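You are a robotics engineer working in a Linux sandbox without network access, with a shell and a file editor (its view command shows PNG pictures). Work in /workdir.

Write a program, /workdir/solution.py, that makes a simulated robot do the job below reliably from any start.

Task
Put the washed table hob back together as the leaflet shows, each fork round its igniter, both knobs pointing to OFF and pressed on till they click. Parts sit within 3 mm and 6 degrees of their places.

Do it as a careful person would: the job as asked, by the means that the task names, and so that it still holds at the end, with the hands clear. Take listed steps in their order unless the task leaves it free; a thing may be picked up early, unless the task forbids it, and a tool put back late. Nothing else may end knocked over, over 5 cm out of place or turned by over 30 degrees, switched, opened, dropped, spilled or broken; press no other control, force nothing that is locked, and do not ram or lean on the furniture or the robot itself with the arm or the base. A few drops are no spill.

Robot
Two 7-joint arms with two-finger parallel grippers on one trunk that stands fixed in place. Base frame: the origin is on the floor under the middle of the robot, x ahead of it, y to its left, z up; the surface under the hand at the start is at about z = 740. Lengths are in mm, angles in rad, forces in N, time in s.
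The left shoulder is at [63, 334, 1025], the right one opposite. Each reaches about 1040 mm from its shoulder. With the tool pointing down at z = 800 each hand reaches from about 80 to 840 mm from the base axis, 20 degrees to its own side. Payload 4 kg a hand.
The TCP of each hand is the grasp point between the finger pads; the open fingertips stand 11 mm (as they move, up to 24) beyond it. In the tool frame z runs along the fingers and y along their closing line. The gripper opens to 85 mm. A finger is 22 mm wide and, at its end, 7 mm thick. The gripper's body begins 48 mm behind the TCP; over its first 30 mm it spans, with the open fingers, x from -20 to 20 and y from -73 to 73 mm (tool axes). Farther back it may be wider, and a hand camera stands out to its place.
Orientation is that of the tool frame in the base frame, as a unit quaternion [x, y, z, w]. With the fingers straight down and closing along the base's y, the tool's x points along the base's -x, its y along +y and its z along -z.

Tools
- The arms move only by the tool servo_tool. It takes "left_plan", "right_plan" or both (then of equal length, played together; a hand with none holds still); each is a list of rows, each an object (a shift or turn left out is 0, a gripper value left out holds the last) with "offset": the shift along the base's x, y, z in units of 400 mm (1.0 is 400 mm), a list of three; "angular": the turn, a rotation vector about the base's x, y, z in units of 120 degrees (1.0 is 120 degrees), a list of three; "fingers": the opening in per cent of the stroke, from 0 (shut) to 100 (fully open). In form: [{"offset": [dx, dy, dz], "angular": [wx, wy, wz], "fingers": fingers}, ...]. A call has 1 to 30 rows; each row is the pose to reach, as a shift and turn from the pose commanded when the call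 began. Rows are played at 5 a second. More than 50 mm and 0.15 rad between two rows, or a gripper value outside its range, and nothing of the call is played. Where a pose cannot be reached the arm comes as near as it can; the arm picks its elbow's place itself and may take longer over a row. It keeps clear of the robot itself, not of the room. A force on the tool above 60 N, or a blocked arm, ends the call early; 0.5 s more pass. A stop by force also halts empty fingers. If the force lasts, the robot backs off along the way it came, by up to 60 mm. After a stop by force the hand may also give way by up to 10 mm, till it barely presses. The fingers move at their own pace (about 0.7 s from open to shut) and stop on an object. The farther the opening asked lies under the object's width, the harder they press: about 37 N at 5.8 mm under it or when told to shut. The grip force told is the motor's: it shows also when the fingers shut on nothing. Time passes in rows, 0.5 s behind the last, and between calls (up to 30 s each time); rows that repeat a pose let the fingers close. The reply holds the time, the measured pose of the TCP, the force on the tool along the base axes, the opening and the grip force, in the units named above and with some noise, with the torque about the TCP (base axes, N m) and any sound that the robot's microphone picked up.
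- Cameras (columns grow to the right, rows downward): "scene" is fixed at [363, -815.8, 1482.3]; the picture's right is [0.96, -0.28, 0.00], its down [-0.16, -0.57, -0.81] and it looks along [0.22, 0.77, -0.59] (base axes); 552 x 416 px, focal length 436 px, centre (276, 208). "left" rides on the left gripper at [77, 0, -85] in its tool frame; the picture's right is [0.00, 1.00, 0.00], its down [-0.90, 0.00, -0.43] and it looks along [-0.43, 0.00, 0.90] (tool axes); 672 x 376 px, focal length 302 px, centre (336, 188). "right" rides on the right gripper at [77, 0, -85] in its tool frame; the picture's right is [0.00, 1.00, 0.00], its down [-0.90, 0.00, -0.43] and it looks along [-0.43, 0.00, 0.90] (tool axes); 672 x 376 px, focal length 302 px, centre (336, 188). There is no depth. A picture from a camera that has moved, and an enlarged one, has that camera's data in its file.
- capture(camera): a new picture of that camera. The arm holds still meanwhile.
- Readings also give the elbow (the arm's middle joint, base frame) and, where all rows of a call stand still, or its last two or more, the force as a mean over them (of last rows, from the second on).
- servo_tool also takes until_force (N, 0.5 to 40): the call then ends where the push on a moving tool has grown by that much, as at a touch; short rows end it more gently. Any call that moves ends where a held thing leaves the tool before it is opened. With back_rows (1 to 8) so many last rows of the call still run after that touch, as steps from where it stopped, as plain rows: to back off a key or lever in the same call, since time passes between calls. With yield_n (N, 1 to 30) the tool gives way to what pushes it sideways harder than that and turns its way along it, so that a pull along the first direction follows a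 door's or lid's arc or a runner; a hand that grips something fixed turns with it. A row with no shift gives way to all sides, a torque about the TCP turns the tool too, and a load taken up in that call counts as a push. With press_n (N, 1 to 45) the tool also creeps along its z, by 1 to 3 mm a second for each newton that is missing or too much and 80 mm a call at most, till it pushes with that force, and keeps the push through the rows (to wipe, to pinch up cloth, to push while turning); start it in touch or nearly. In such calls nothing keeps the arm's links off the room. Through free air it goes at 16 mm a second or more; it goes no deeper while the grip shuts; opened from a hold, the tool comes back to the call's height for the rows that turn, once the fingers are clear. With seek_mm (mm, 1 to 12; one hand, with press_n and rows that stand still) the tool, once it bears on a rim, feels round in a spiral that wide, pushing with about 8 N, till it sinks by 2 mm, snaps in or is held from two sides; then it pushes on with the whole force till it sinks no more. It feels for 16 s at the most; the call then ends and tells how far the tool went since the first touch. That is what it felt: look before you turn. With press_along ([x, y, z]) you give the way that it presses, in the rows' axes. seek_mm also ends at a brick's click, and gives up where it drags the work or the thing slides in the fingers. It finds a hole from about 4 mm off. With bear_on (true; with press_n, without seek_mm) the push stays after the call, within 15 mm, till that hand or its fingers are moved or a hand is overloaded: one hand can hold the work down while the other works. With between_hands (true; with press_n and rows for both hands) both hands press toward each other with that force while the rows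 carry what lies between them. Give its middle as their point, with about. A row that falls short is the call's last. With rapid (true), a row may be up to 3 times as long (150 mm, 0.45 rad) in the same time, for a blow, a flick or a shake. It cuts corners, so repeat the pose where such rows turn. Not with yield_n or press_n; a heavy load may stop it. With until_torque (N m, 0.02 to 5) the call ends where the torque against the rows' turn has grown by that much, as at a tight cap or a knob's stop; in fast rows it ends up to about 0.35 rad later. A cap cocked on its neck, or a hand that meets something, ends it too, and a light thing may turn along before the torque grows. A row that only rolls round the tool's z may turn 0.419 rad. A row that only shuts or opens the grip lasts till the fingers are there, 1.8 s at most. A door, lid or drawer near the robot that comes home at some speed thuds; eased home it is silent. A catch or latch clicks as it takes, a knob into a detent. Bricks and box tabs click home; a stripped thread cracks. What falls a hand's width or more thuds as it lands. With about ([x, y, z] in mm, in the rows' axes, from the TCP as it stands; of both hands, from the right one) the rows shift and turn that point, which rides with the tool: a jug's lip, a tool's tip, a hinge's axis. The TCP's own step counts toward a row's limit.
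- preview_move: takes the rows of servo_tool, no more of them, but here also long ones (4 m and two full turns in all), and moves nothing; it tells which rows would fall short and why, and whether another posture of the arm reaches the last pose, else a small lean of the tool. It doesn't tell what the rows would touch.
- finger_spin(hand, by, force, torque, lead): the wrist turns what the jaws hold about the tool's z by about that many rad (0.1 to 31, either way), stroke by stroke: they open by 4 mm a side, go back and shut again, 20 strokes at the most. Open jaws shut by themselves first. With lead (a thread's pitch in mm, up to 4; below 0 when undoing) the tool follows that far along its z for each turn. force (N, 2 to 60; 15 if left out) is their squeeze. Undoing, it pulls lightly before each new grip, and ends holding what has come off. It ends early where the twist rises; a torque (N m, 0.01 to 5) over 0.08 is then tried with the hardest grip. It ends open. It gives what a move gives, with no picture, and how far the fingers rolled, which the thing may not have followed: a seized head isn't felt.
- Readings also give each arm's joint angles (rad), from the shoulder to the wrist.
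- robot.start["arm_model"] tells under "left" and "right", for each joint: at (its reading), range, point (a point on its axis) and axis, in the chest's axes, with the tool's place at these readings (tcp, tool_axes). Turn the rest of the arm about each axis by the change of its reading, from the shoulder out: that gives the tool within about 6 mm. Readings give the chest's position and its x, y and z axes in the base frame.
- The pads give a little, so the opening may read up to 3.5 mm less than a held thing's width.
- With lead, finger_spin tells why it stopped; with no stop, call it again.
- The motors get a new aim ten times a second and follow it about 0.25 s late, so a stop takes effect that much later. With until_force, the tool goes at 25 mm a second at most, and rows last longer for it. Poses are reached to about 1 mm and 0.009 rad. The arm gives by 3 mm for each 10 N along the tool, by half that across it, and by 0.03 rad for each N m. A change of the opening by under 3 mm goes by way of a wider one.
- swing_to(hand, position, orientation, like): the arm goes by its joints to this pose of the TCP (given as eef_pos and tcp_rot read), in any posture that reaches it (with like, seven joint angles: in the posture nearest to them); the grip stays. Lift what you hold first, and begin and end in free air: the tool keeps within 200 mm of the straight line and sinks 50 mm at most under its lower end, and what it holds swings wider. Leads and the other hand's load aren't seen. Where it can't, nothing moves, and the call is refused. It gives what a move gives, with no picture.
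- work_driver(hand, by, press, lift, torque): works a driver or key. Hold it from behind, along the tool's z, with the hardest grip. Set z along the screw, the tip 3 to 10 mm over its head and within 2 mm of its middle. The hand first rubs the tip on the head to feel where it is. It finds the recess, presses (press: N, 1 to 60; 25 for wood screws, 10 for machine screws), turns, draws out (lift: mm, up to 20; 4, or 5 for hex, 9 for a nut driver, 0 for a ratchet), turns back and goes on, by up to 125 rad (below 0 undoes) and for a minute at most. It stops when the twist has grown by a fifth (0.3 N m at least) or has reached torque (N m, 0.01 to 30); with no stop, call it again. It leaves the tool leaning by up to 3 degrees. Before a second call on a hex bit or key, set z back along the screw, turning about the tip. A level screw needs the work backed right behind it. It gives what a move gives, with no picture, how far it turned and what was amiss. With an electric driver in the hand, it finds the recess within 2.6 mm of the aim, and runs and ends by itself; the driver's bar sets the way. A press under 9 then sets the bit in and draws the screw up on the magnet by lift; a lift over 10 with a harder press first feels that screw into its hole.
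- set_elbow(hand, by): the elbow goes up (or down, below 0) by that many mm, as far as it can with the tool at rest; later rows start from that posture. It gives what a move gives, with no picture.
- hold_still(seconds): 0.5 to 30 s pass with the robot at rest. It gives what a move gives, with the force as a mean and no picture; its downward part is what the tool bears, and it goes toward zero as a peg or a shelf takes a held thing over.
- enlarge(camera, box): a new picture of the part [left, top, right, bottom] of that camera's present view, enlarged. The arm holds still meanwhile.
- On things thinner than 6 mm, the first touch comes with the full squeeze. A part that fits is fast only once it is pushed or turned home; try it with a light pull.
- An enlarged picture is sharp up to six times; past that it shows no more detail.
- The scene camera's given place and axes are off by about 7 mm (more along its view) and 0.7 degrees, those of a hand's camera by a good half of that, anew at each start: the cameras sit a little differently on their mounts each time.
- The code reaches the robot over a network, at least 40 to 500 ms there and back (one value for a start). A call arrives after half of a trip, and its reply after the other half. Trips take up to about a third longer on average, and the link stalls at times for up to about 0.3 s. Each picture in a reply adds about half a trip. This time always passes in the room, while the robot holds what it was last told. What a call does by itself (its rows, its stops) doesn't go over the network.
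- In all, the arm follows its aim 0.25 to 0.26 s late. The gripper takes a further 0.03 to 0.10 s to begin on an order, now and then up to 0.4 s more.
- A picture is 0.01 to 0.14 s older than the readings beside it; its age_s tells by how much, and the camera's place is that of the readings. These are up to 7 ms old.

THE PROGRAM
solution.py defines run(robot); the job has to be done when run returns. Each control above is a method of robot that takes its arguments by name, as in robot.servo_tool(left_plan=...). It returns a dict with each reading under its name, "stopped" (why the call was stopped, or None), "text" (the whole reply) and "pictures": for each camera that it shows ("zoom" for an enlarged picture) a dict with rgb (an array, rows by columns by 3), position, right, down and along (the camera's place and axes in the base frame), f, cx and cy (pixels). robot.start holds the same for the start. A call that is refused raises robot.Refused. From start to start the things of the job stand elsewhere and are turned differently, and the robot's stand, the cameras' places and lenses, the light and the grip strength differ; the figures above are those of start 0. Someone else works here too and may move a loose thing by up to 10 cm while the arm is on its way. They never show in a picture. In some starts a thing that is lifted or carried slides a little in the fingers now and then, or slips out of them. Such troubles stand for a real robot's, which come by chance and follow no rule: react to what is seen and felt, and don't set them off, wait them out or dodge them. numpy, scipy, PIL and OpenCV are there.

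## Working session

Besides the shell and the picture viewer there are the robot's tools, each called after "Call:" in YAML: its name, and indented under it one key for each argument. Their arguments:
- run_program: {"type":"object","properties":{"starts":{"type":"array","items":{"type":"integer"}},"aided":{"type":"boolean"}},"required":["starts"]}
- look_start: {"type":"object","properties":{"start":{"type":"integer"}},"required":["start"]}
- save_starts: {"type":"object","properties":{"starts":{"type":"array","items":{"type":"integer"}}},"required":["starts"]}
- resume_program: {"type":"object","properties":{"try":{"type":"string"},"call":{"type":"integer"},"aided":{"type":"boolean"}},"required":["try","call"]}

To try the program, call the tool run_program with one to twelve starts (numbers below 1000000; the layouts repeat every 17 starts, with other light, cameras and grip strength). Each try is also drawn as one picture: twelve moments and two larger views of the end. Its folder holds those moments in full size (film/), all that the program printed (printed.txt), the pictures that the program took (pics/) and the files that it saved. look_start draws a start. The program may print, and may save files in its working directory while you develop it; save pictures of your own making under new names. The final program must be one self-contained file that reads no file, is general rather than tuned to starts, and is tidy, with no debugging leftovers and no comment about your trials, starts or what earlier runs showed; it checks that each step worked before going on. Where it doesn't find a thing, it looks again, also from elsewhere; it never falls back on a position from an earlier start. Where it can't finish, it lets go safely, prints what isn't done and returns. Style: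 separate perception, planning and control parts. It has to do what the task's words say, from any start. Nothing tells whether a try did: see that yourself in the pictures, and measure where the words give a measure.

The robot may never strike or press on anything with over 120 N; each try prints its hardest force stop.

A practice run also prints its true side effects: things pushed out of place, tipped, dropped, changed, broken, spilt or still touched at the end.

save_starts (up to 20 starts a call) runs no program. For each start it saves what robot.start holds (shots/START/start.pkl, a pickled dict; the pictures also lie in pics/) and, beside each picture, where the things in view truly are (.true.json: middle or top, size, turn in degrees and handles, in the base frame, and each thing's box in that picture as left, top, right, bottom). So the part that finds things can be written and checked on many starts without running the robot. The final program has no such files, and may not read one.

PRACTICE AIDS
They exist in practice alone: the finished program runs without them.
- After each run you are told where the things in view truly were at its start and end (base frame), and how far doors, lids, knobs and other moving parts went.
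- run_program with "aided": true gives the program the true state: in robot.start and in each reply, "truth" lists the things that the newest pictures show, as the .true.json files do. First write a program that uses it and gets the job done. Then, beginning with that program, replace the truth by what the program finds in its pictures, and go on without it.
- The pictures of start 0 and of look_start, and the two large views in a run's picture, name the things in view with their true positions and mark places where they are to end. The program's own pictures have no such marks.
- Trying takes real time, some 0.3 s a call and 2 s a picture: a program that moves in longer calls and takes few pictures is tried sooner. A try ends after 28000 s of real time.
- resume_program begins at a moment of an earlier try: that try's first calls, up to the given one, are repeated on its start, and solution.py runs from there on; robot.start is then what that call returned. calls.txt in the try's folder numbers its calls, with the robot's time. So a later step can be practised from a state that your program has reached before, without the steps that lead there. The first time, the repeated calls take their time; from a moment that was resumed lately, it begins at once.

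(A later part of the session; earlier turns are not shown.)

View /workdir/v/a.png

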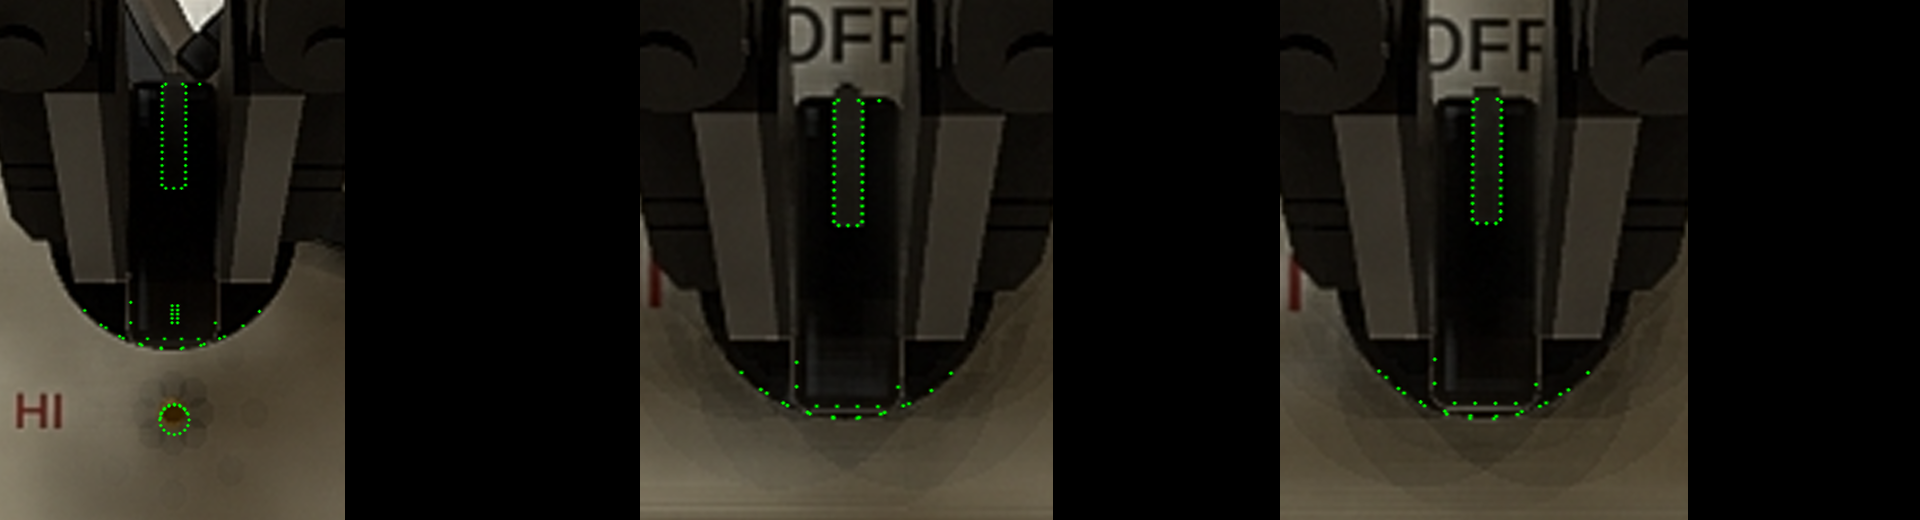

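```bash
cd /workdir && cat build.sh && wc -l src/*.py dev_tail.py && cat src/a_head.py src/b_models.py
```

```text
cd /workdir; cat src/[a-z]_*.py > sol.py
if [ "$1" = dev ]; then cat sol.py dev_tail.py > solution.py; fi
if [ "$1" = final ]; then cp sol.py solution.py; fi
   84 src/a_head.py
  145 src/b_models.py
  445 src/c_perception.py
  278 src/d_planning.py
  197 src/e_control.py
  316 src/f_job.py
   84 dev_tail.py
 1549 total
"""Puts the washed table hob back together in the order of its leaflet.

Lengths are in mm and angles in degrees. A pose is a 4x4 matrix in the base frame.
"""
import itertools
from dataclasses import dataclass

import cv2
import numpy as np
from scipy import ndimage
from scipy.optimize import least_squares
from scipy.spatial.transform import Rotation

TABLE_Z = 740.0
WORK_AREA = np.array([(220.0, -560.0), (1040.0, 840.0)])


# ======================================================================================
# Geometry
# ======================================================================================

def pose(position=(0, 0, 0), yaw=0.0, rotation=None):
    matrix = np.eye(4)
    matrix[:3, :3] = Rotation.from_euler('z', yaw, degrees=True).as_matrix() if rotation is None else rotation
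    matrix[:3, 3] = position
    return matrix


def inverse(matrix):
    return pose(-matrix[:3, 3] @ matrix[:3, :3], rotation=matrix[:3, :3].T)


def transform(matrix, points):
    return np.asarray(points, float) @ matrix[:3, :3].T + matrix[:3, 3]


def nudged(matrix, step):
    """The pose shifted by step[:3] and turned about its origin by step[3:]."""
    turn = Rotation.from_rotvec(step[3:], degrees=True).as_matrix()
    return pose(matrix[:3, 3] + step[:3], rotation=turn @ matrix[:3, :3])


def moved_about(pivot, step):
    """The rigid motion that takes a step along and about the axes of a pivot."""
    return pivot @ nudged(np.eye(4), step) @ inverse(pivot)


def motion(start, goal):
    """The step by which `nudged` turns the one pose into the other."""
    return np.r_[(goal - start)[:3, 3], Rotation.from_matrix(goal[:3, :3] @ start[:3, :3].T).as_rotvec(degrees=True)]


def gap(first, second):
    """By how many mm and degrees two poses differ."""
    return np.linalg.norm(motion(first, second).reshape(2, 3), axis=1)


def straight(start, goal, step):
    """Evenly spaced poses after the start, up to the goal."""
    count = 1 + int(max(gap(start, goal) / (step, 8.2)))
    return [nudged(start, motion(start, goal) * (index + 1) / count) for index in range(count)]


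def wrap(angle, period=360.0):
    return (angle + period / 2) % period - period / 2


def heading(matrix):
    return np.degrees(np.arctan2(matrix[1, 0], matrix[0, 0]))


def tilt(matrix):
    return np.degrees(np.arccos(np.clip(matrix[2, 2], -1, 1)))


def apart(first, second):
    """The level distance between two poses."""
    return np.linalg.norm(first[:2, 3] - second[:2, 3])


def direction(angle):
    return np.array([np.cos(np.radians(angle)), np.sin(np.radians(angle)), 0.0])


# ======================================================================================
# What the things look like. A thing's origin is the middle of its underside, and its x axis
# points along its fork, stripe or prong. The hob's points from the spindles to the burners.
# ======================================================================================

STRIPE, STRAIGHT, ROUND, FAR_HALF, NEAR_HALF = range(5)


def circle(radius, z, sort=ROUND):
    """Edge samples: rows of position, tangent and sort.

    Some circles show clearly on one half only. A stripe's edge is lighter on its left.
    """
    angle = np.linspace(0, 2 * np.pi, int(np.clip(2 * radius, 16, 90)), endpoint=False)
    cos, sin, one = np.cos(angle), np.sin(angle), np.ones_like(angle)
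    return np.c_[radius * cos, radius * sin, z * one, -sin, cos, 0 * one, sort * one]


def line(start, end, count, yaw=0.0, sort=STRAIGHT):
    start, end = transform(pose(yaw=yaw), [start, end])
    tangent = (end - start) / np.linalg.norm(end - start)
    share = (np.arange(count)[:, None] + 0.5) / count
    return np.c_[start + share * (end - start), np.tile(tangent, (count, 1)), np.full(count, sort)]


def rails(x0, x1, offsets, z, count, yaw=0.0):
    """Pairs of edges along x, at these offsets to either side."""
    return [line((x0, side * y, z), (x1, side * y, z), count, yaw) for y in offsets for side in (-1, 1)]


def tube(inner, outer, z0, z1, x=0.0, y=0.0):
    return 'tube', pose((x, y, 0)), (inner, outer, z0, z1)


def block(x0, x1, y0, y1, z0, z1, yaw=0.0):
    return 'block', pose(yaw=yaw), (x0, x1, y0, y1, z0, z1)


@dataclass(eq=False)
class Shape:
    name: str
    kind: str
    radius: float           # of the round body
    height: float
    period: float           # the turn after which the outline repeats, 0 for a round one
    marks: tuple            # (radii, height) of the circles by which it is first spotted
    solids: list
    edges: np.ndarray

    def __post_init__(self):
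        self.edges = np.vstack(self.edges)


def pan_shape():
    solids = [tube(42.4, 44, 0, 4), tube(44, 69, 0, 2), tube(74, 77, 6, 10)]
    edges = [circle(42.4, 4.15), circle(42.8, 0, FAR_HALF), circle(44.5, 2.1, NEAR_HALF), circle(68.9, 2),
             circle(76.9, 10.2)]
    return Shape('drip pan', 'pan', 77, 10, 0, ((43.2, 77.5), 5), solids, edges)


def head_shape(size, radius):
    bore, boss, rim = radius - 15.1, radius - 9.7, radius - 0.35
    solids = [tube(bore, boss, 0, 21.5), tube(bore, boss - 1.3, 21.5, 23.1), tube(bore, rim, 9.5, 19)]
    solids += [block(radius - 1, 40, y, y + 2.6, 10, 14) for y in (-6.45, 3.85)]
    edges = [circle(bore, 23.2), circle(boss - 1.3, 23.1), circle(boss, 21.5, FAR_HALF), circle(boss, 19),
             circle(rim, 19.1), circle(rim, 9.5, NEAR_HALF), *rails(radius + 1, 40, (3.85, 6.45), 14, 7)]
    return Shape(size + ' burner head', 'head', radius, 23, 360, ((radius, bore), 20), solids, edges)


def ring_shape(size, radius):
    inner, outer, teeth = radius - 8.6, radius - 0.35, int(radius) - 5
    solids = [tube(inner, outer, 0, 4), tube(inner + 1, outer - 0.2, 4, 11)]
    edges = [circle(outer, 0), circle(inner + 0.1, 0.2), circle(outer - 0.1, 11.1), circle(inner + 0.9, 11.1)]
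    for yaw in np.arange(teeth) * 360 / teeth:
        edges += rails(inner + 2, radius - 1, (1.45,), 11.2, 2, yaw)
    return Shape(size + ' flame ring', 'ring', radius, 11, 360 / teeth, ((radius, inner), 4), solids, edges)


def cover_shape(size, radius):
    solids = [tube(0, radius - 9.5, 0, 6), tube(0, radius - 0.1, 6, 12.5), tube(0, radius - 1.7, 12.5, 14)]
    edges = [circle(radius - 0.1, 12.6), circle(radius - 1.7, 14, NEAR_HALF), circle(radius - 0.1, 6, NEAR_HALF)]
    return Shape(size + ' flame cover', 'cover', radius, 14, 0, ((radius,), 10), solids, edges)


def support_shape():
    solids = [tube(79.4, 87.1, 0, 5.6)]
    edges = [circle(radius, z) for radius in (79.4, 87.1) for z in (0.1, 5.7)]
    for yaw in range(0, 360, 90):
        solids += [block(36, 86, -3.3, 3.3, 51.5, 59.1, yaw), block(80, 86, -3.3, 3.3, 0, 59.1, yaw)]
        edges += rails(37, 85, (3.3,), 59.1, 8, yaw) + rails(37, 79, (3.3,), 51.5, 7, yaw)
    return Shape('pan support', 'support', 87, 60, 90, ((80, 87), 4), solids, edges)


def knob_shape():
    solids = [tube(0, 17.8, 0, 12.5), block(-16.8, 16.8, -5.6, 5.6, 12.5, 28)]
    edges = [circle(17.8, 12.6), circle(17.75, 0), *rails(-16, 16, (5.6,), 28, 12)]
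    edges += [line((x, -4.5, 28), (x, 4.5, 28), 4) for x in (-16.8, 16.8)]
    stripe = [(16.8, 1.55, 28.4), (3, 1.55, 28.4), (3, -1.55, 28.4), (16.8, -1.55, 28.4)]
    edges += [line(start, end, count, sort=STRIPE) for start, end, count in zip(stripe, stripe[1:], (16, 3, 16))]
    return Shape('hob knob', 'knob', 18, 28, 360, ((18,), 8), solids, edges)


def burner_shape(size, radius):
    """The dark disc on the hob with its cup and igniter."""
    inner, outer = radius - 8.7, radius - 4.1
    return Shape(size + ' burner', 'fixture', 41, 30, 0, ((41,), 3),
                 [tube(0, 41, 0, 4), tube(inner, outer, 4, 15.2), tube(0, 2.5, 4, 30, x=-35)],
                 [circle(41, 0), circle(41, 4), circle(inner, 15.2), circle(outer, 15.7)])


def spindle_shape():
    """A knob's spindle with the tick that marks OFF."""
    return Shape('spindle', 'fixture', 3, 14, 0, ((3,), 14), [tube(0, 3, 0, 14)],
                 [circle(3, 0), circle(3, 14)] + rails(20.3, 25, (0.6,), 0, 5))


def hob_shape():
    edges = rails(-140, 85, (199,), 48.5, 20) + [line((x, -190, 48.5), (x, 190, 48.5), 30) for x in (-150, 95)]
    return Shape('table hob', 'fixture', 250, HOB_TOP, 360, ((), 0), [block(-150, 95, -199, 199, 0, 48.5)], edges)


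HOB_TOP = 50.0
BURNER_RADIUS = {'large': 29.0, 'small': 23.0}
BURNER_AT = {'large': pose((0, 102, HOB_TOP)), 'small': pose((0, -102, HOB_TOP))}
SPINDLE_AT = {'large': pose((-120, 40, HOB_TOP)), 'small': pose((-120, -40, HOB_TOP))}
HOB, SPINDLE, PAN, SUPPORT, KNOB = hob_shape(), spindle_shape(), pan_shape(), support_shape(), knob_shape()
BURNERS = {size: burner_shape(size, radius) for size, radius in BURNER_RADIUS.items()}
HEADS = {size: head_shape(size, radius) for size, radius in BURNER_RADIUS.items()}
RINGS = {size: ring_shape(size, radius) for size, radius in BURNER_RADIUS.items()}
COVERS = {size: cover_shape(size, radius + 1) for size, radius in BURNER_RADIUS.items()}
PART_SHAPES = [PAN, *HEADS.values(), *RINGS.values(), *COVERS.values(), SUPPORT, KNOB]


@dataclass(eq=False)
class Thing:
    shape: Shape
    place: np.ndarray = None    # None while it is not known
    fixed: bool = False         # part of the hob, or seated on it


def fingertip_reach(width):
    """How far the fingertips stand beyond the TCP at this opening."""
    return np.interp(width, [0, 20, 34, 46, 58, 70, 85], [24.1, 24, 23.2, 21.6, 19.3, 16, 11])
```

```bash
cd /workdir && cat src/c_perception.py
```

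```text
# ======================================================================================
# Perception: edge models fitted to the pictures of the hand cameras
# ======================================================================================

CAMERA_MOUNT = pose((76.85, 0, -85), rotation=Rotation.from_euler('xz', [-25.5, 90], degrees=True).as_matrix())

# For each kind: the circle on its top face (share of the radius, height) whose colour tells it from the others.
FACES = {'pan': (0.72, 2), 'head': (0.82, 19), 'ring': (0.85, 9), 'cover': (0.6, 14), 'support': (0.955, 5),
         'knob': (0.7, 12.5)}
CLEAR_SCORE = {'pan': 0.62, 'head': 0.72, 'ring': 0.5, 'cover': 0.88, 'support': 0.75, 'knob': 0.68, 'fixture': 0.75}

# How far a fit may plausibly shift along, and turn about, each axis.
LYING = (30, 30, 0, 0, 0, 20)
LOOSE = (5, 5, 5, 5, 5, 10)
PROPPED = (5, 5, 1, 1, 1, 10)
# The same about the finger pads for a part that is held: in a firm grip, and when it slips.
GIVE_AND_SLIP = {'body': ((1, 0.4, 1, 0.7, 1.5, 1), (4, 0.3, 5, 0.7, 10, 7)),
                 'rim': ((1.5, 0.7, 1.5, 2, 1.5, 1), (2, 0.7, 2, 6, 7, 1.5))}


def camera_pose(picture):
    left, _, right = np.linalg.svd(np.array([picture['right'], picture['down'], picture['along']]).T)
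    return pose(picture['position'], rotation=left @ right)


def edge_fields(rgb):
    """Two complex images: twice the direction across the edges (of size 1 on a clear one), and the rise in light."""
    image = np.log(cv2.GaussianBlur(rgb, (0, 0), 1.0) + 25)
    dx, dy = (cv2.Sobel(image, cv2.CV_32F, *order, scale=1 / 8) for order in ((1, 0), (0, 1)))
    xx, yy, xy = (dx * dx).sum(2), (dy * dy).sum(2), (dx * dy).sum(2)
    return (xx - yy + 2j * xy) / (xx + yy + 0.07 ** 2), dx.sum(2) + 1j * dy.sum(2)


def sample(image, pixels):
    """The image's values at pixel positions, given as an array of two or three axes."""
    grid = np.float32(pixels - 0.5).reshape(-1, pixels.shape[-2], 2)
    values = cv2.remap(image, grid, None, cv2.INTER_LINEAR, borderMode=cv2.BORDER_REPLICATE)
    return values.reshape(pixels.shape[:-1] + image.shape[2:])


def hidden_by(shape, place, points, eye):
    """Which of the points the shape hides from the eye."""
    hidden = np.zeros(len(points), bool)
    for kind, frame, size in shape.solids:
        local = inverse(place @ frame)
        start = transform(local, points)
        ray = transform(local, eye) - start
        ray = ray / np.linalg.norm(ray, axis=1, keepdims=True) + 1e-9
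        bounds = np.reshape(size[2:] if kind == 'tube' else size, (-1, 2)) + (0.15, -0.15)
        axes = slice(3 - len(bounds), 3)
        cuts = (bounds.T[:, None] - start[:, axes]) / ray[:, axes]
        enter, leave = np.maximum(cuts.min(0).max(1), 0), cuts.max(0).min(1)
        hit = enter < leave
        if kind == 'tube':
            nearest = np.clip(-(start * ray)[:, :2].sum(1) / (ray[:, :2] ** 2).sum(1), enter, leave)
            radii = [np.hypot(*(start + along[:, None] * ray)[:, :2].T) for along in (nearest, enter, leave)]
            hit &= (radii[0] < size[1] - 0.15) & (np.maximum(radii[1], radii[2]) > size[0] + 0.15)
        hidden |= hit
    return hidden


@dataclass
class Outline:
    points: np.ndarray
    pixels: np.ndarray
    normals: np.ndarray
    stripe: np.ndarray
    cover: float            # the share of the unhidden edges that is in view


class View:
    """A picture of a hand camera. `correction` is the camera's true pose in its stated frame."""

    def __init__(self, picture, tool, width, correction):
        self.stated, self.tool, self.width = tool @ CAMERA_MOUNT, tool, width
        self.focal, self.centre = picture['f'], np.array([picture['cx'], picture['cy']])
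        self.rgb = np.float32(picture['rgb'])
        self.smooth = cv2.GaussianBlur(self.rgb, (0, 0), 0.7)
        self.field, self.rise = edge_fields(self.rgb)
        self.correct(correction)

    def correct(self, correction):
        self.camera = self.stated @ correction
        self.eye, self.from_base = self.camera[:3, 3], inverse(self.camera)
        self.open = np.zeros(self.rgb.shape[:2], np.uint8)
        self.open[2:-2, 2:-2] = 1
        for outline in self.finger_outlines():
            cv2.fillConvexPoly(self.open, cv2.convexHull(np.int32(self.project(transform(self.tool, outline)))), 0)

    def finger_outlines(self):
        tip, half = fingertip_reach(self.width), self.width / 2
        sections = [(tip, 11.5, half - 1, half + 8), (tip - 30, 12, half - 1, half + 15),
                    (tip - 48, 15, half - 5, half + 30), (-55, 21, half / 3, 66 + half / 6)]
        for side, pair in itertools.product((-1, 1), zip(sections, sections[1:])):
            yield [(x, side * y, z) for z, wide, *span in pair for x in (-wide, wide) for y in span]

    def project(self, points):
        local = transform(self.from_base, points)
        return self.centre + self.focal * local[..., :2] / np.maximum(local[..., 2:], 1.0)

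    def on_level(self, pixel, z):
        """The point at height z that a pixel shows."""
        ray = self.camera[:3, :3] @ np.r_[(pixel - self.centre) / self.focal, 1]
        return self.eye + ray * (z - self.eye[2]) / ray[2]

    def index(self, pixels):
        return tuple(np.int32(np.clip(pixels[..., 1 - axis], 0, size - 1)) for axis, size in enumerate(self.open.shape))

    def shows(self, pixels):
        """Which pixels lie in the picture and beside the fingers."""
        return self.open[self.index(pixels)] > 0

    def colours(self, points):
        pixels = self.project(points)
        return sample(self.smooth, pixels)[self.shows(pixels)]

    def trace(self, points, tangents, sorts, cover=1.0):
        pixels = self.project(points)
        along = self.project(points + 0.1 * tangents) - pixels
        normals = along[:, ::-1] * (1, -1) / (np.linalg.norm(along, axis=1, keepdims=True) + 1e-9)
        return Outline(points, pixels, normals, sorts == STRIPE, cover)

    def outline(self, shape, place, others=(), edges=None):
        """The shape's edges as far as they show, with the other things in front of it."""
        edges = shape.edges if edges is None else edges
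        points, sorts = transform(place, edges[:, :3]), edges[:, 6]
        sight = transform(inverse(place), self.eye) - edges[:, :3]
        near = (sight[:, 0] * edges[:, 4] - sight[:, 1] * edges[:, 3]) / np.linalg.norm(sight, axis=1) > 0.15
        facing = ~hidden_by(shape, place, points, self.eye) & (sorts != np.where(near, FAR_HALF, NEAR_HALF))
        keep = facing & self.shows(self.project(points))
        for other in others:
            if apart(place, other.place) < shape.radius + other.shape.radius + 80:
                keep &= ~hidden_by(other.shape, other.place, points, self.eye)
        return self.trace(points[keep], edges[keep, 3:6] @ place[:3, :3].T, sorts[keep], keep.sum() / max(facing.sum(), 1))

    def agreement(self, outline, shifts=0.0):
        """How well the picture's edges run along the outline's, from -1 to 1 for each of its points."""
        index = self.index(outline.pixels + shifts)
        across = outline.normals[:, 0] - 1j * outline.normals[:, 1]
        merit = (self.field[index] * across ** 2).real * self.open[index]
        if outline.stripe.any():
            merit[outline.stripe & ((self.rise[index] * across).real < 0)] = -0.3
        return merit

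    def nearest_edges(self, outline, reach):
        """For each point, the distance along its normal to the best edge nearby, and that edge's weight."""
        steps = np.arange(-reach - 1, reach + 1.01, 0.5)
        profile = sample(self.smooth, outline.pixels[:, None] + steps[:, None] * outline.normals[:, None])
        change = profile[:, 2:] - profile[:, :-2]
        slope = np.linalg.norm(change, axis=2) * ~(outline.stripe[:, None] & (change.sum(2) < 0))
        before, middle, after = slope[:, :-2], slope[:, 1:-1], slope[:, 2:]
        merit = np.sqrt(middle) * ((middle >= before) & (middle > after)) * np.exp(-(steps[2:-2] / reach) ** 2)
        best = np.arange(len(profile)), merit.argmax(1)
        bend = np.minimum(before[best] - 2 * middle[best] + after[best], -1e-6)
        distance = steps[2:-2][best[1]] + 0.5 * np.clip((before[best] - after[best]) / (2 * bend), -1, 1)
        return distance, np.maximum(self.agreement(outline, distance[:, None] * outline.normals), 0) * (merit[best] > 0)


@dataclass(eq=False)
class Sighting:
    shape: Shape
    place: np.ndarray
    score: float            # the share of the outline in view that the picture confirms
    cover: float            # the share of the outline that is in view


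def quality(sighting):
    """The score against that of a clear view of this kind of thing."""
    return sighting.score / CLEAR_SCORE[sighting.shape.kind]


def edge_slopes(view, outline, pivot):
    """By how many pixels each point of an outline moves along its normal for each of the six motions."""
    motions = [np.broadcast_to(axis, outline.points.shape) for axis in pivot[:3, :3].T]
    motions += [np.cross(np.radians(axis), outline.points - pivot[:3, 3]) for axis in pivot[:3, :3].T]
    moves = view.project(outline.points + 0.01 * np.array(motions)) - outline.pixels
    return 100 * (moves * outline.normals).sum(2).T


def refine(views, shape, place, freedom=LYING, others=(), pivot=None, reaches=(3, 2.5, 2, 1.5, 1.5)):
    """Pulls the shape's edges onto those in the pictures. It moves about the pivot, or else about its origin."""
    moved = np.zeros(6)
    for reach in (*reaches, None):
        outlines = {view: view.outline(shape, place, others) for view in views}
        cover = np.mean([outline.cover for outline in outlines.values()])
        if min(len(outline.points) for outline in outlines.values()) < 12:
            return Sighting(shape, place, 0.0, cover)
        distance, weight = np.hstack([view.nearest_edges(outlines[view], reach or 1.5) for view in views])
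        if reach is None:
            return Sighting(shape, place, np.mean(weight * np.exp(-distance ** 2 / 2)), cover)
        frame = pose(place[:3, 3]) if pivot is None else pivot
        slopes = np.vstack([edge_slopes(view, outlines[view], frame) for view in views]) * freedom
        step = np.zeros(6)
        for spread in (reach, reach / 2, reach / 3):
            weighted = slopes.T * weight / (1 + ((distance - slopes @ step) / spread) ** 2) ** 2
            step = np.linalg.solve(weighted @ slopes + np.eye(6), weighted @ distance - moved)
        moved += step
        place = moved_about(frame, step * freedom) @ place


def slide(view, shape, place, reach, others=(), edges=None):
    """Shifts the shape across the view, by up to `reach` mm, to where its edges agree best."""
    edges = shape.edges if edges is None else edges
    outline = view.outline(shape, place, others, edges[::1 + len(edges) // 250])
    if len(outline.points) < 12:
        return 0.0, place
    middle = outline.points.mean(0)
    pixel_size = transform(view.from_base, middle)[2] / view.focal
    span = int(reach / pixel_size) + 1
    shifts = np.mgrid[-span:span + 1, -span:span + 1].reshape(2, -1).T
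    merit = view.agreement(outline, shifts[:, None]).mean(1)
    shift = view.on_level(view.project(middle) + shifts[merit.argmax()], middle[2]) - middle
    return merit.max(), pose(shift) @ place


def headings(view, shape, place):
    """The three turns of the shape about its axis at which its straight edges agree best."""
    edges = shape.edges[shape.edges[:, 6] < ROUND]
    turns = [place @ pose(yaw=yaw) for yaw in wrap(np.arange(0, shape.period, 4.0), shape.period)]
    outline = view.trace(np.vstack([transform(turn, edges[:, :3]) for turn in turns]),
                         np.vstack([edges[:, 3:6] @ turn[:3, :3].T for turn in turns]), np.tile(edges[:, 6], len(turns)))
    merits = view.agreement(outline).reshape(len(turns), -1).sum(1)
    peaks = merits >= ndimage.maximum_filter1d(merits, 1 + len(turns) // 20, mode='wrap')
    return [turns[index] for index in np.argsort(-merits) if peaks[index]][:3]


def locate(view, shape, place, reach, others=(), turned=True, freedom=LYING):
    """Fits a thing that is within `reach` of this place. With `turned`, its heading is searched for too."""
    starts = [place]
    if turned and shape.period:
        place = slide(view, shape, place, reach, others, shape.edges[shape.edges[:, 6] >= ROUND])[1]
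        starts, reach = headings(view, shape, place), 4
    fits = [refine([view], shape, slide(view, shape, start, reach, others)[1], freedom, others) for start in starts]
    return max(fits, key=lambda fit: fit.score)


class FlatView:
    """A view's edges laid out on a plane, as far as it shows the area between two corners."""
    STEP = 1.5

    def __init__(self, view, plane, area=WORK_AREA):
        self.view, self.plane = view, plane
        coarse = np.mgrid[area[0][0]:area[1][0]:15, area[0][1]:area[1][1]:15].reshape(2, -1).T
        coarse = np.vstack([coarse[self.shows(coarse)], np.clip(view.eye[:2], *area)])
        self.corner = coarse.min(0) - 15
        size = np.int32((np.ptp(coarse, axis=0) + 30) / self.STEP)
        cells = self.corner + self.STEP * np.indices(size).transpose(1, 2, 0)
        self.shown = cv2.erode(np.float32(self.shows(cells)), np.ones((3, 3)))
        self.field = edge_fields(sample(view.rgb, view.project(self.points(cells))))[0] * self.shown

    def points(self, cells):
        return transform(self.plane, np.insert(cells, 2, 0, axis=-1))

    def shows(self, cells):
        eye = transform(inverse(self.plane), self.view.eye)
        steep = np.linalg.norm(cells - eye[:2], axis=-1) < 1.5 * eye[2]
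        return steep & self.view.shows(self.view.project(self.points(cells)))

    def circles(self, radii, count):
        """The middles of the clearest sets of circles with these radii, and how clear each set is."""
        span = int(max(radii) / self.STEP) + 2
        rows, columns = np.mgrid[-span:span + 1, -span:span + 1]
        band = sum(np.exp(-(np.hypot(rows, columns) - radius / self.STEP) ** 2) for radius in radii)
        kernel = band * np.exp(2j * np.arctan2(rows, columns))

        def spread(image, weights):
            return cv2.filter2D(np.float32(image), -1, np.float32(weights), borderType=cv2.BORDER_CONSTANT)

        merit = spread(self.field.real, kernel.real) + spread(self.field.imag, kernel.imag)
        merit /= np.maximum(spread(self.shown, band), 0.6 * band.sum())
        peaks = np.argwhere((merit > 0.18) & (merit == cv2.dilate(merit, np.ones((15, 15)))))
        peaks = peaks[np.argsort(-merit[tuple(peaks.T)])[:count]]
        return self.points(self.corner + self.STEP * peaks), merit[tuple(peaks.T)]


def looks_like(view, shape, place, table):
    """Whether the top face at this place has the shape's colour, judged against the table's colour."""
    share, z = FACES[shape.kind]
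    colours = view.colours(transform(place, circle(share * shape.radius, z)[:, :3]))
    if len(colours) < 5:
        return False
    red, green, blue = np.log((np.median(colours, axis=0) + 8) / (table + 8))
    light, grey = (red + green + blue) / 3, red - blue < -0.15
    if shape.kind == 'cover':
        face = np.vstack([circle(share * shape.radius, z)[:, :3] for share in (0.2, 0.35, 0.5, 0.65)])
        pixels = view.project(transform(place, face))
        if (np.abs(view.field[view.index(pixels)]) * view.shows(pixels)).mean() > 0.2:
            return False
    if shape.kind == 'ring':
        return green - blue > 0.12 or (light > 0.3 and green - blue > -0.17)
    if shape.kind in ('pan', 'head'):
        return grey and light > -0.8
    return light < -0.7 or (grey and light < 0.4)


def table_colour(view):
    points = np.mgrid[300:600:10, -300:650:10, TABLE_Z:TABLE_Z + 1].reshape(3, -1).T
    return np.median(view.colours(points), axis=0)


def find_parts(view, table, others):
    """The parts that stand on the table. Where several kinds fit one spot, the best fit counts."""
    flat, sightings = FlatView(view, pose((0, 0, TABLE_Z + 10))), []
    for shape in PART_SHAPES:
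        radii, height = shape.marks
        for spot in flat.circles(radii, 10)[0]:
            place = pose(view.on_level(view.project(spot), TABLE_Z + height) - (0, 0, height))
            if looks_like(view, shape, place, table):
                fit = locate(view, shape, place, 5, others)
                if quality(fit) > 0.65 and fit.cover > 0.55 and looks_like(view, shape, fit.place, table):
                    sightings.append(fit)
    sightings.sort(key=lambda fit: -quality(fit))
    return [fit for rank, fit in enumerate(sightings)
            if all(apart(fit.place, better.place) > 25 for better in sightings[:rank])]


def fallen_places(view, shape, near):
    """Poses round a point, at any height and with some tilt, whose circles show in the view; the clearest first."""
    radii, height = shape.marks
    tilts = [np.zeros(3)] + [slope * direction(yaw) for slope in (11, 22) for yaw in np.arange(0, 360, 660 / slope)]
    found = []
    for turn in Rotation.from_rotvec(tilts, degrees=True).as_matrix():
        flat = FlatView(view, pose(np.r_[near[:2], TABLE_Z + 60], rotation=turn), np.array([(-170, -170), (170, 170)]))
        for scale in np.geomspace(0.72, 1.35, int(6 + shape.radius / 4)):
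            for spot, merit in zip(*flat.circles(np.multiply(radii, scale), 6)):
                place = pose(view.eye + (spot - view.eye) / scale, rotation=turn) @ pose((0, 0, -height))
                if -8 < place[2, 3] - TABLE_Z < 115:
                    found.append((merit, place))
    return [place for _, place in sorted(found, key=lambda pair: -pair[0])]


def find_fallen(views, shape, near, others):
    """The best fit of a part that may lie askew on other things, or None. `views` maps views to table colours."""
    fits = []
    for view, table in views.items():
        places = (place for place in fallen_places(view, shape, near) if looks_like(view, shape, place, table)
                  and all(other.shape.kind != shape.kind or apart(other.place, place) > 15 for other in others))
        for place in itertools.islice(places, 25):
            fit = locate(view, shape, place, 4, others, freedom=LOOSE)
            fit = refine(views, shape, fit.place, LOOSE, others, reaches=(6, 4, 3, 2, 1.5, 1.5))
            if fit.cover > 0.5 and looks_like(view, shape, fit.place, table):
                fits.append(fit)
    best = max(fits, key=quality, default=None)
    return best if best and quality(best) > 0.7 else None


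def hob_things(place):
    """The hob's body, its burners and its spindles."""
    return ([Thing(HOB, place, True)] + [Thing(BURNERS[size], place @ at, True) for size, at in BURNER_AT.items()]
            + [Thing(SPINDLE, place @ at, True) for at in SPINDLE_AT.values()])


def find_hob(view):
    """The hob's pose, from two dark discs at the right distance and the outline round them; or None."""
    spacing = apart(*BURNER_AT.values())
    whole = Shape('hob with burners', 'fixture', 250, 80, 360, ((), 0), HOB.solids, [HOB.edges] + [
        BURNERS[size].edges + np.r_[at[:3, 3], 0, 0, 0, 0] for size, at in BURNER_AT.items()])
    discs, fits = FlatView(view, pose((0, 0, TABLE_Z + HOB_TOP + 3))).circles((41,), 6)[0][:, :2], []
    for large, small in itertools.permutations(discs, 2):
        if abs(np.linalg.norm(large - small) - spacing) < 14:
            yaw = np.degrees(np.arctan2(*(large - small)[::-1])) - 90
            place = pose(np.r_[(large + small) / 2, TABLE_Z], yaw)
            body = refine([view], HOB, place, reaches=(8, 6, 4, 3, 2))
            if apart(body.place, place) < 10:
                fits.append((body.score, refine([view], whole, place)))
    score, best = max(fits, key=lambda fit: fit[0], default=(0, None))
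    return best.place if score > 0.3 and best.cover > 0.5 else None


def calibrate(views, things):
    """Finds how the camera really sits on its mount from views of things at rest, and their true places."""
    step = np.zeros(6)
    for reach in (14, 5, 3):
        marks = []
        for view, (number, thing) in itertools.product(views, enumerate(things)):
            usable = thing.shape is not HOB and (thing.shape is not SPINDLE or reach < 10)
            if usable and view.outline(thing.shape, thing.place, things[:1]).cover > 0.65:
                fit = locate(view, thing.shape, thing.place, reach, things[:1], turned=False)
                if quality(fit) > 0.65 and fit.cover > 0.6:
                    point = view.outline(thing.shape, fit.place).points.mean(0)
                    marks.append((inverse(view.stated), number, point - fit.place[:3, 3], view.project(point), view))
        if len(marks) < 12:
            return None

        def misfit(unknowns):
            undo, shifts = inverse(nudged(np.eye(4), unknowns[:6])), unknowns[6:].reshape(-1, 2)
            errors = []
            for to_camera, number, offset, pixel, view in marks:
                local = transform(undo @ to_camera, things[number].place[:3, 3] + offset + np.r_[shifts[number], 0])
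                errors.append(view.centre + view.focal * local[:2] / local[2] - pixel)
            return np.r_[np.ravel(errors), unknowns[:6] / (20, 20, 40, 2, 2, 2), unknowns[6:] / 50]

        result = least_squares(misfit, np.r_[step, np.zeros(2 * len(things))], loss='soft_l1', f_scale=0.3)
        step = result.x[:6]
        for thing, shift in zip(things, result.x[6:].reshape(-1, 2)):
            thing.place = pose(np.r_[shift, 0]) @ thing.place
        large, small = things[1].place[:3, 3], things[2].place[:3, 3]
        hob = pose(np.r_[(large + small)[:2] / 2, TABLE_Z], np.degrees(np.arctan2(*(large - small)[1::-1])) - 90)
        for thing, fresh in zip(things, hob_things(hob)):
            thing.place = fresh.place
        for view in views:
            view.correct(nudged(np.eye(4), step))
    return nudged(np.eye(4), step) if np.median(np.abs(result.fun[:2 * len(marks)])) < 0.5 else None


def best_spot(sightings):
    """Groups sightings of one shape by place, and gives the place with the most support; or None."""
    def support(group):
        return sum(quality(fit) * fit.cover - 0.55 for fit in group)

    groups = []
    for fit in sorted(sightings, key=lambda fit: -quality(fit) * fit.cover):
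        group = next((group for group in groups if apart(group[0].place, fit.place) < 25), None)
        if group is None:
            groups.append([fit])
        else:
            group.append(fit)
    best = max(groups, key=support, default=[])
    return best[0].place if support(best) > 0.2 else None


def settled(place):
    """The pose, laid flat on the table if it is nearly so."""
    flat = place[2, 3] < TABLE_Z + 4 and tilt(place) < 4
    return pose(np.r_[place[:2, 3], TABLE_Z], heading(place)) if flat else place


def fit_held(view, shape, expected, searching=True):
    """The pose of the part in the fingers. With `searching`, it may have slid, turned or swung by a good deal."""
    pads = view.tool @ pose((0, 0, 18))
    give, slip = np.array(GIVE_AND_SLIP['rim' if shape is PAN else 'body'])
    firm = refine([view], shape, expected, give, pivot=pads)
    outline = view.outline(shape, expected, edges=shape.edges[::1 + len(shape.edges) // 200])
    if not searching or len(outline.points) < 12:
        return firm
    steps = slip * np.random.default_rng(0).normal(size=(8000, 6)) * np.linspace(0.2, 1.2, 8000)[:, None]
    turns = Rotation.from_rotvec(steps[:, 3:], degrees=True).as_matrix()
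    points = transform(inverse(pads), outline.points) @ turns.transpose(0, 2, 1) + steps[:, None, :3]
    merits = view.agreement(outline, view.project(transform(pads, points)) - outline.pixels).mean(1)
    fits = [refine([view], shape, moved_about(pads, step) @ expected, 2 * give, pivot=pads)
            for step in steps[np.argsort(-merits)[:12]]]
    better = [fit for fit in fits if fit.cover > 0.8 * firm.cover and fit.score > firm.score + 0.04]
    return max(better, key=quality, default=firm)
```

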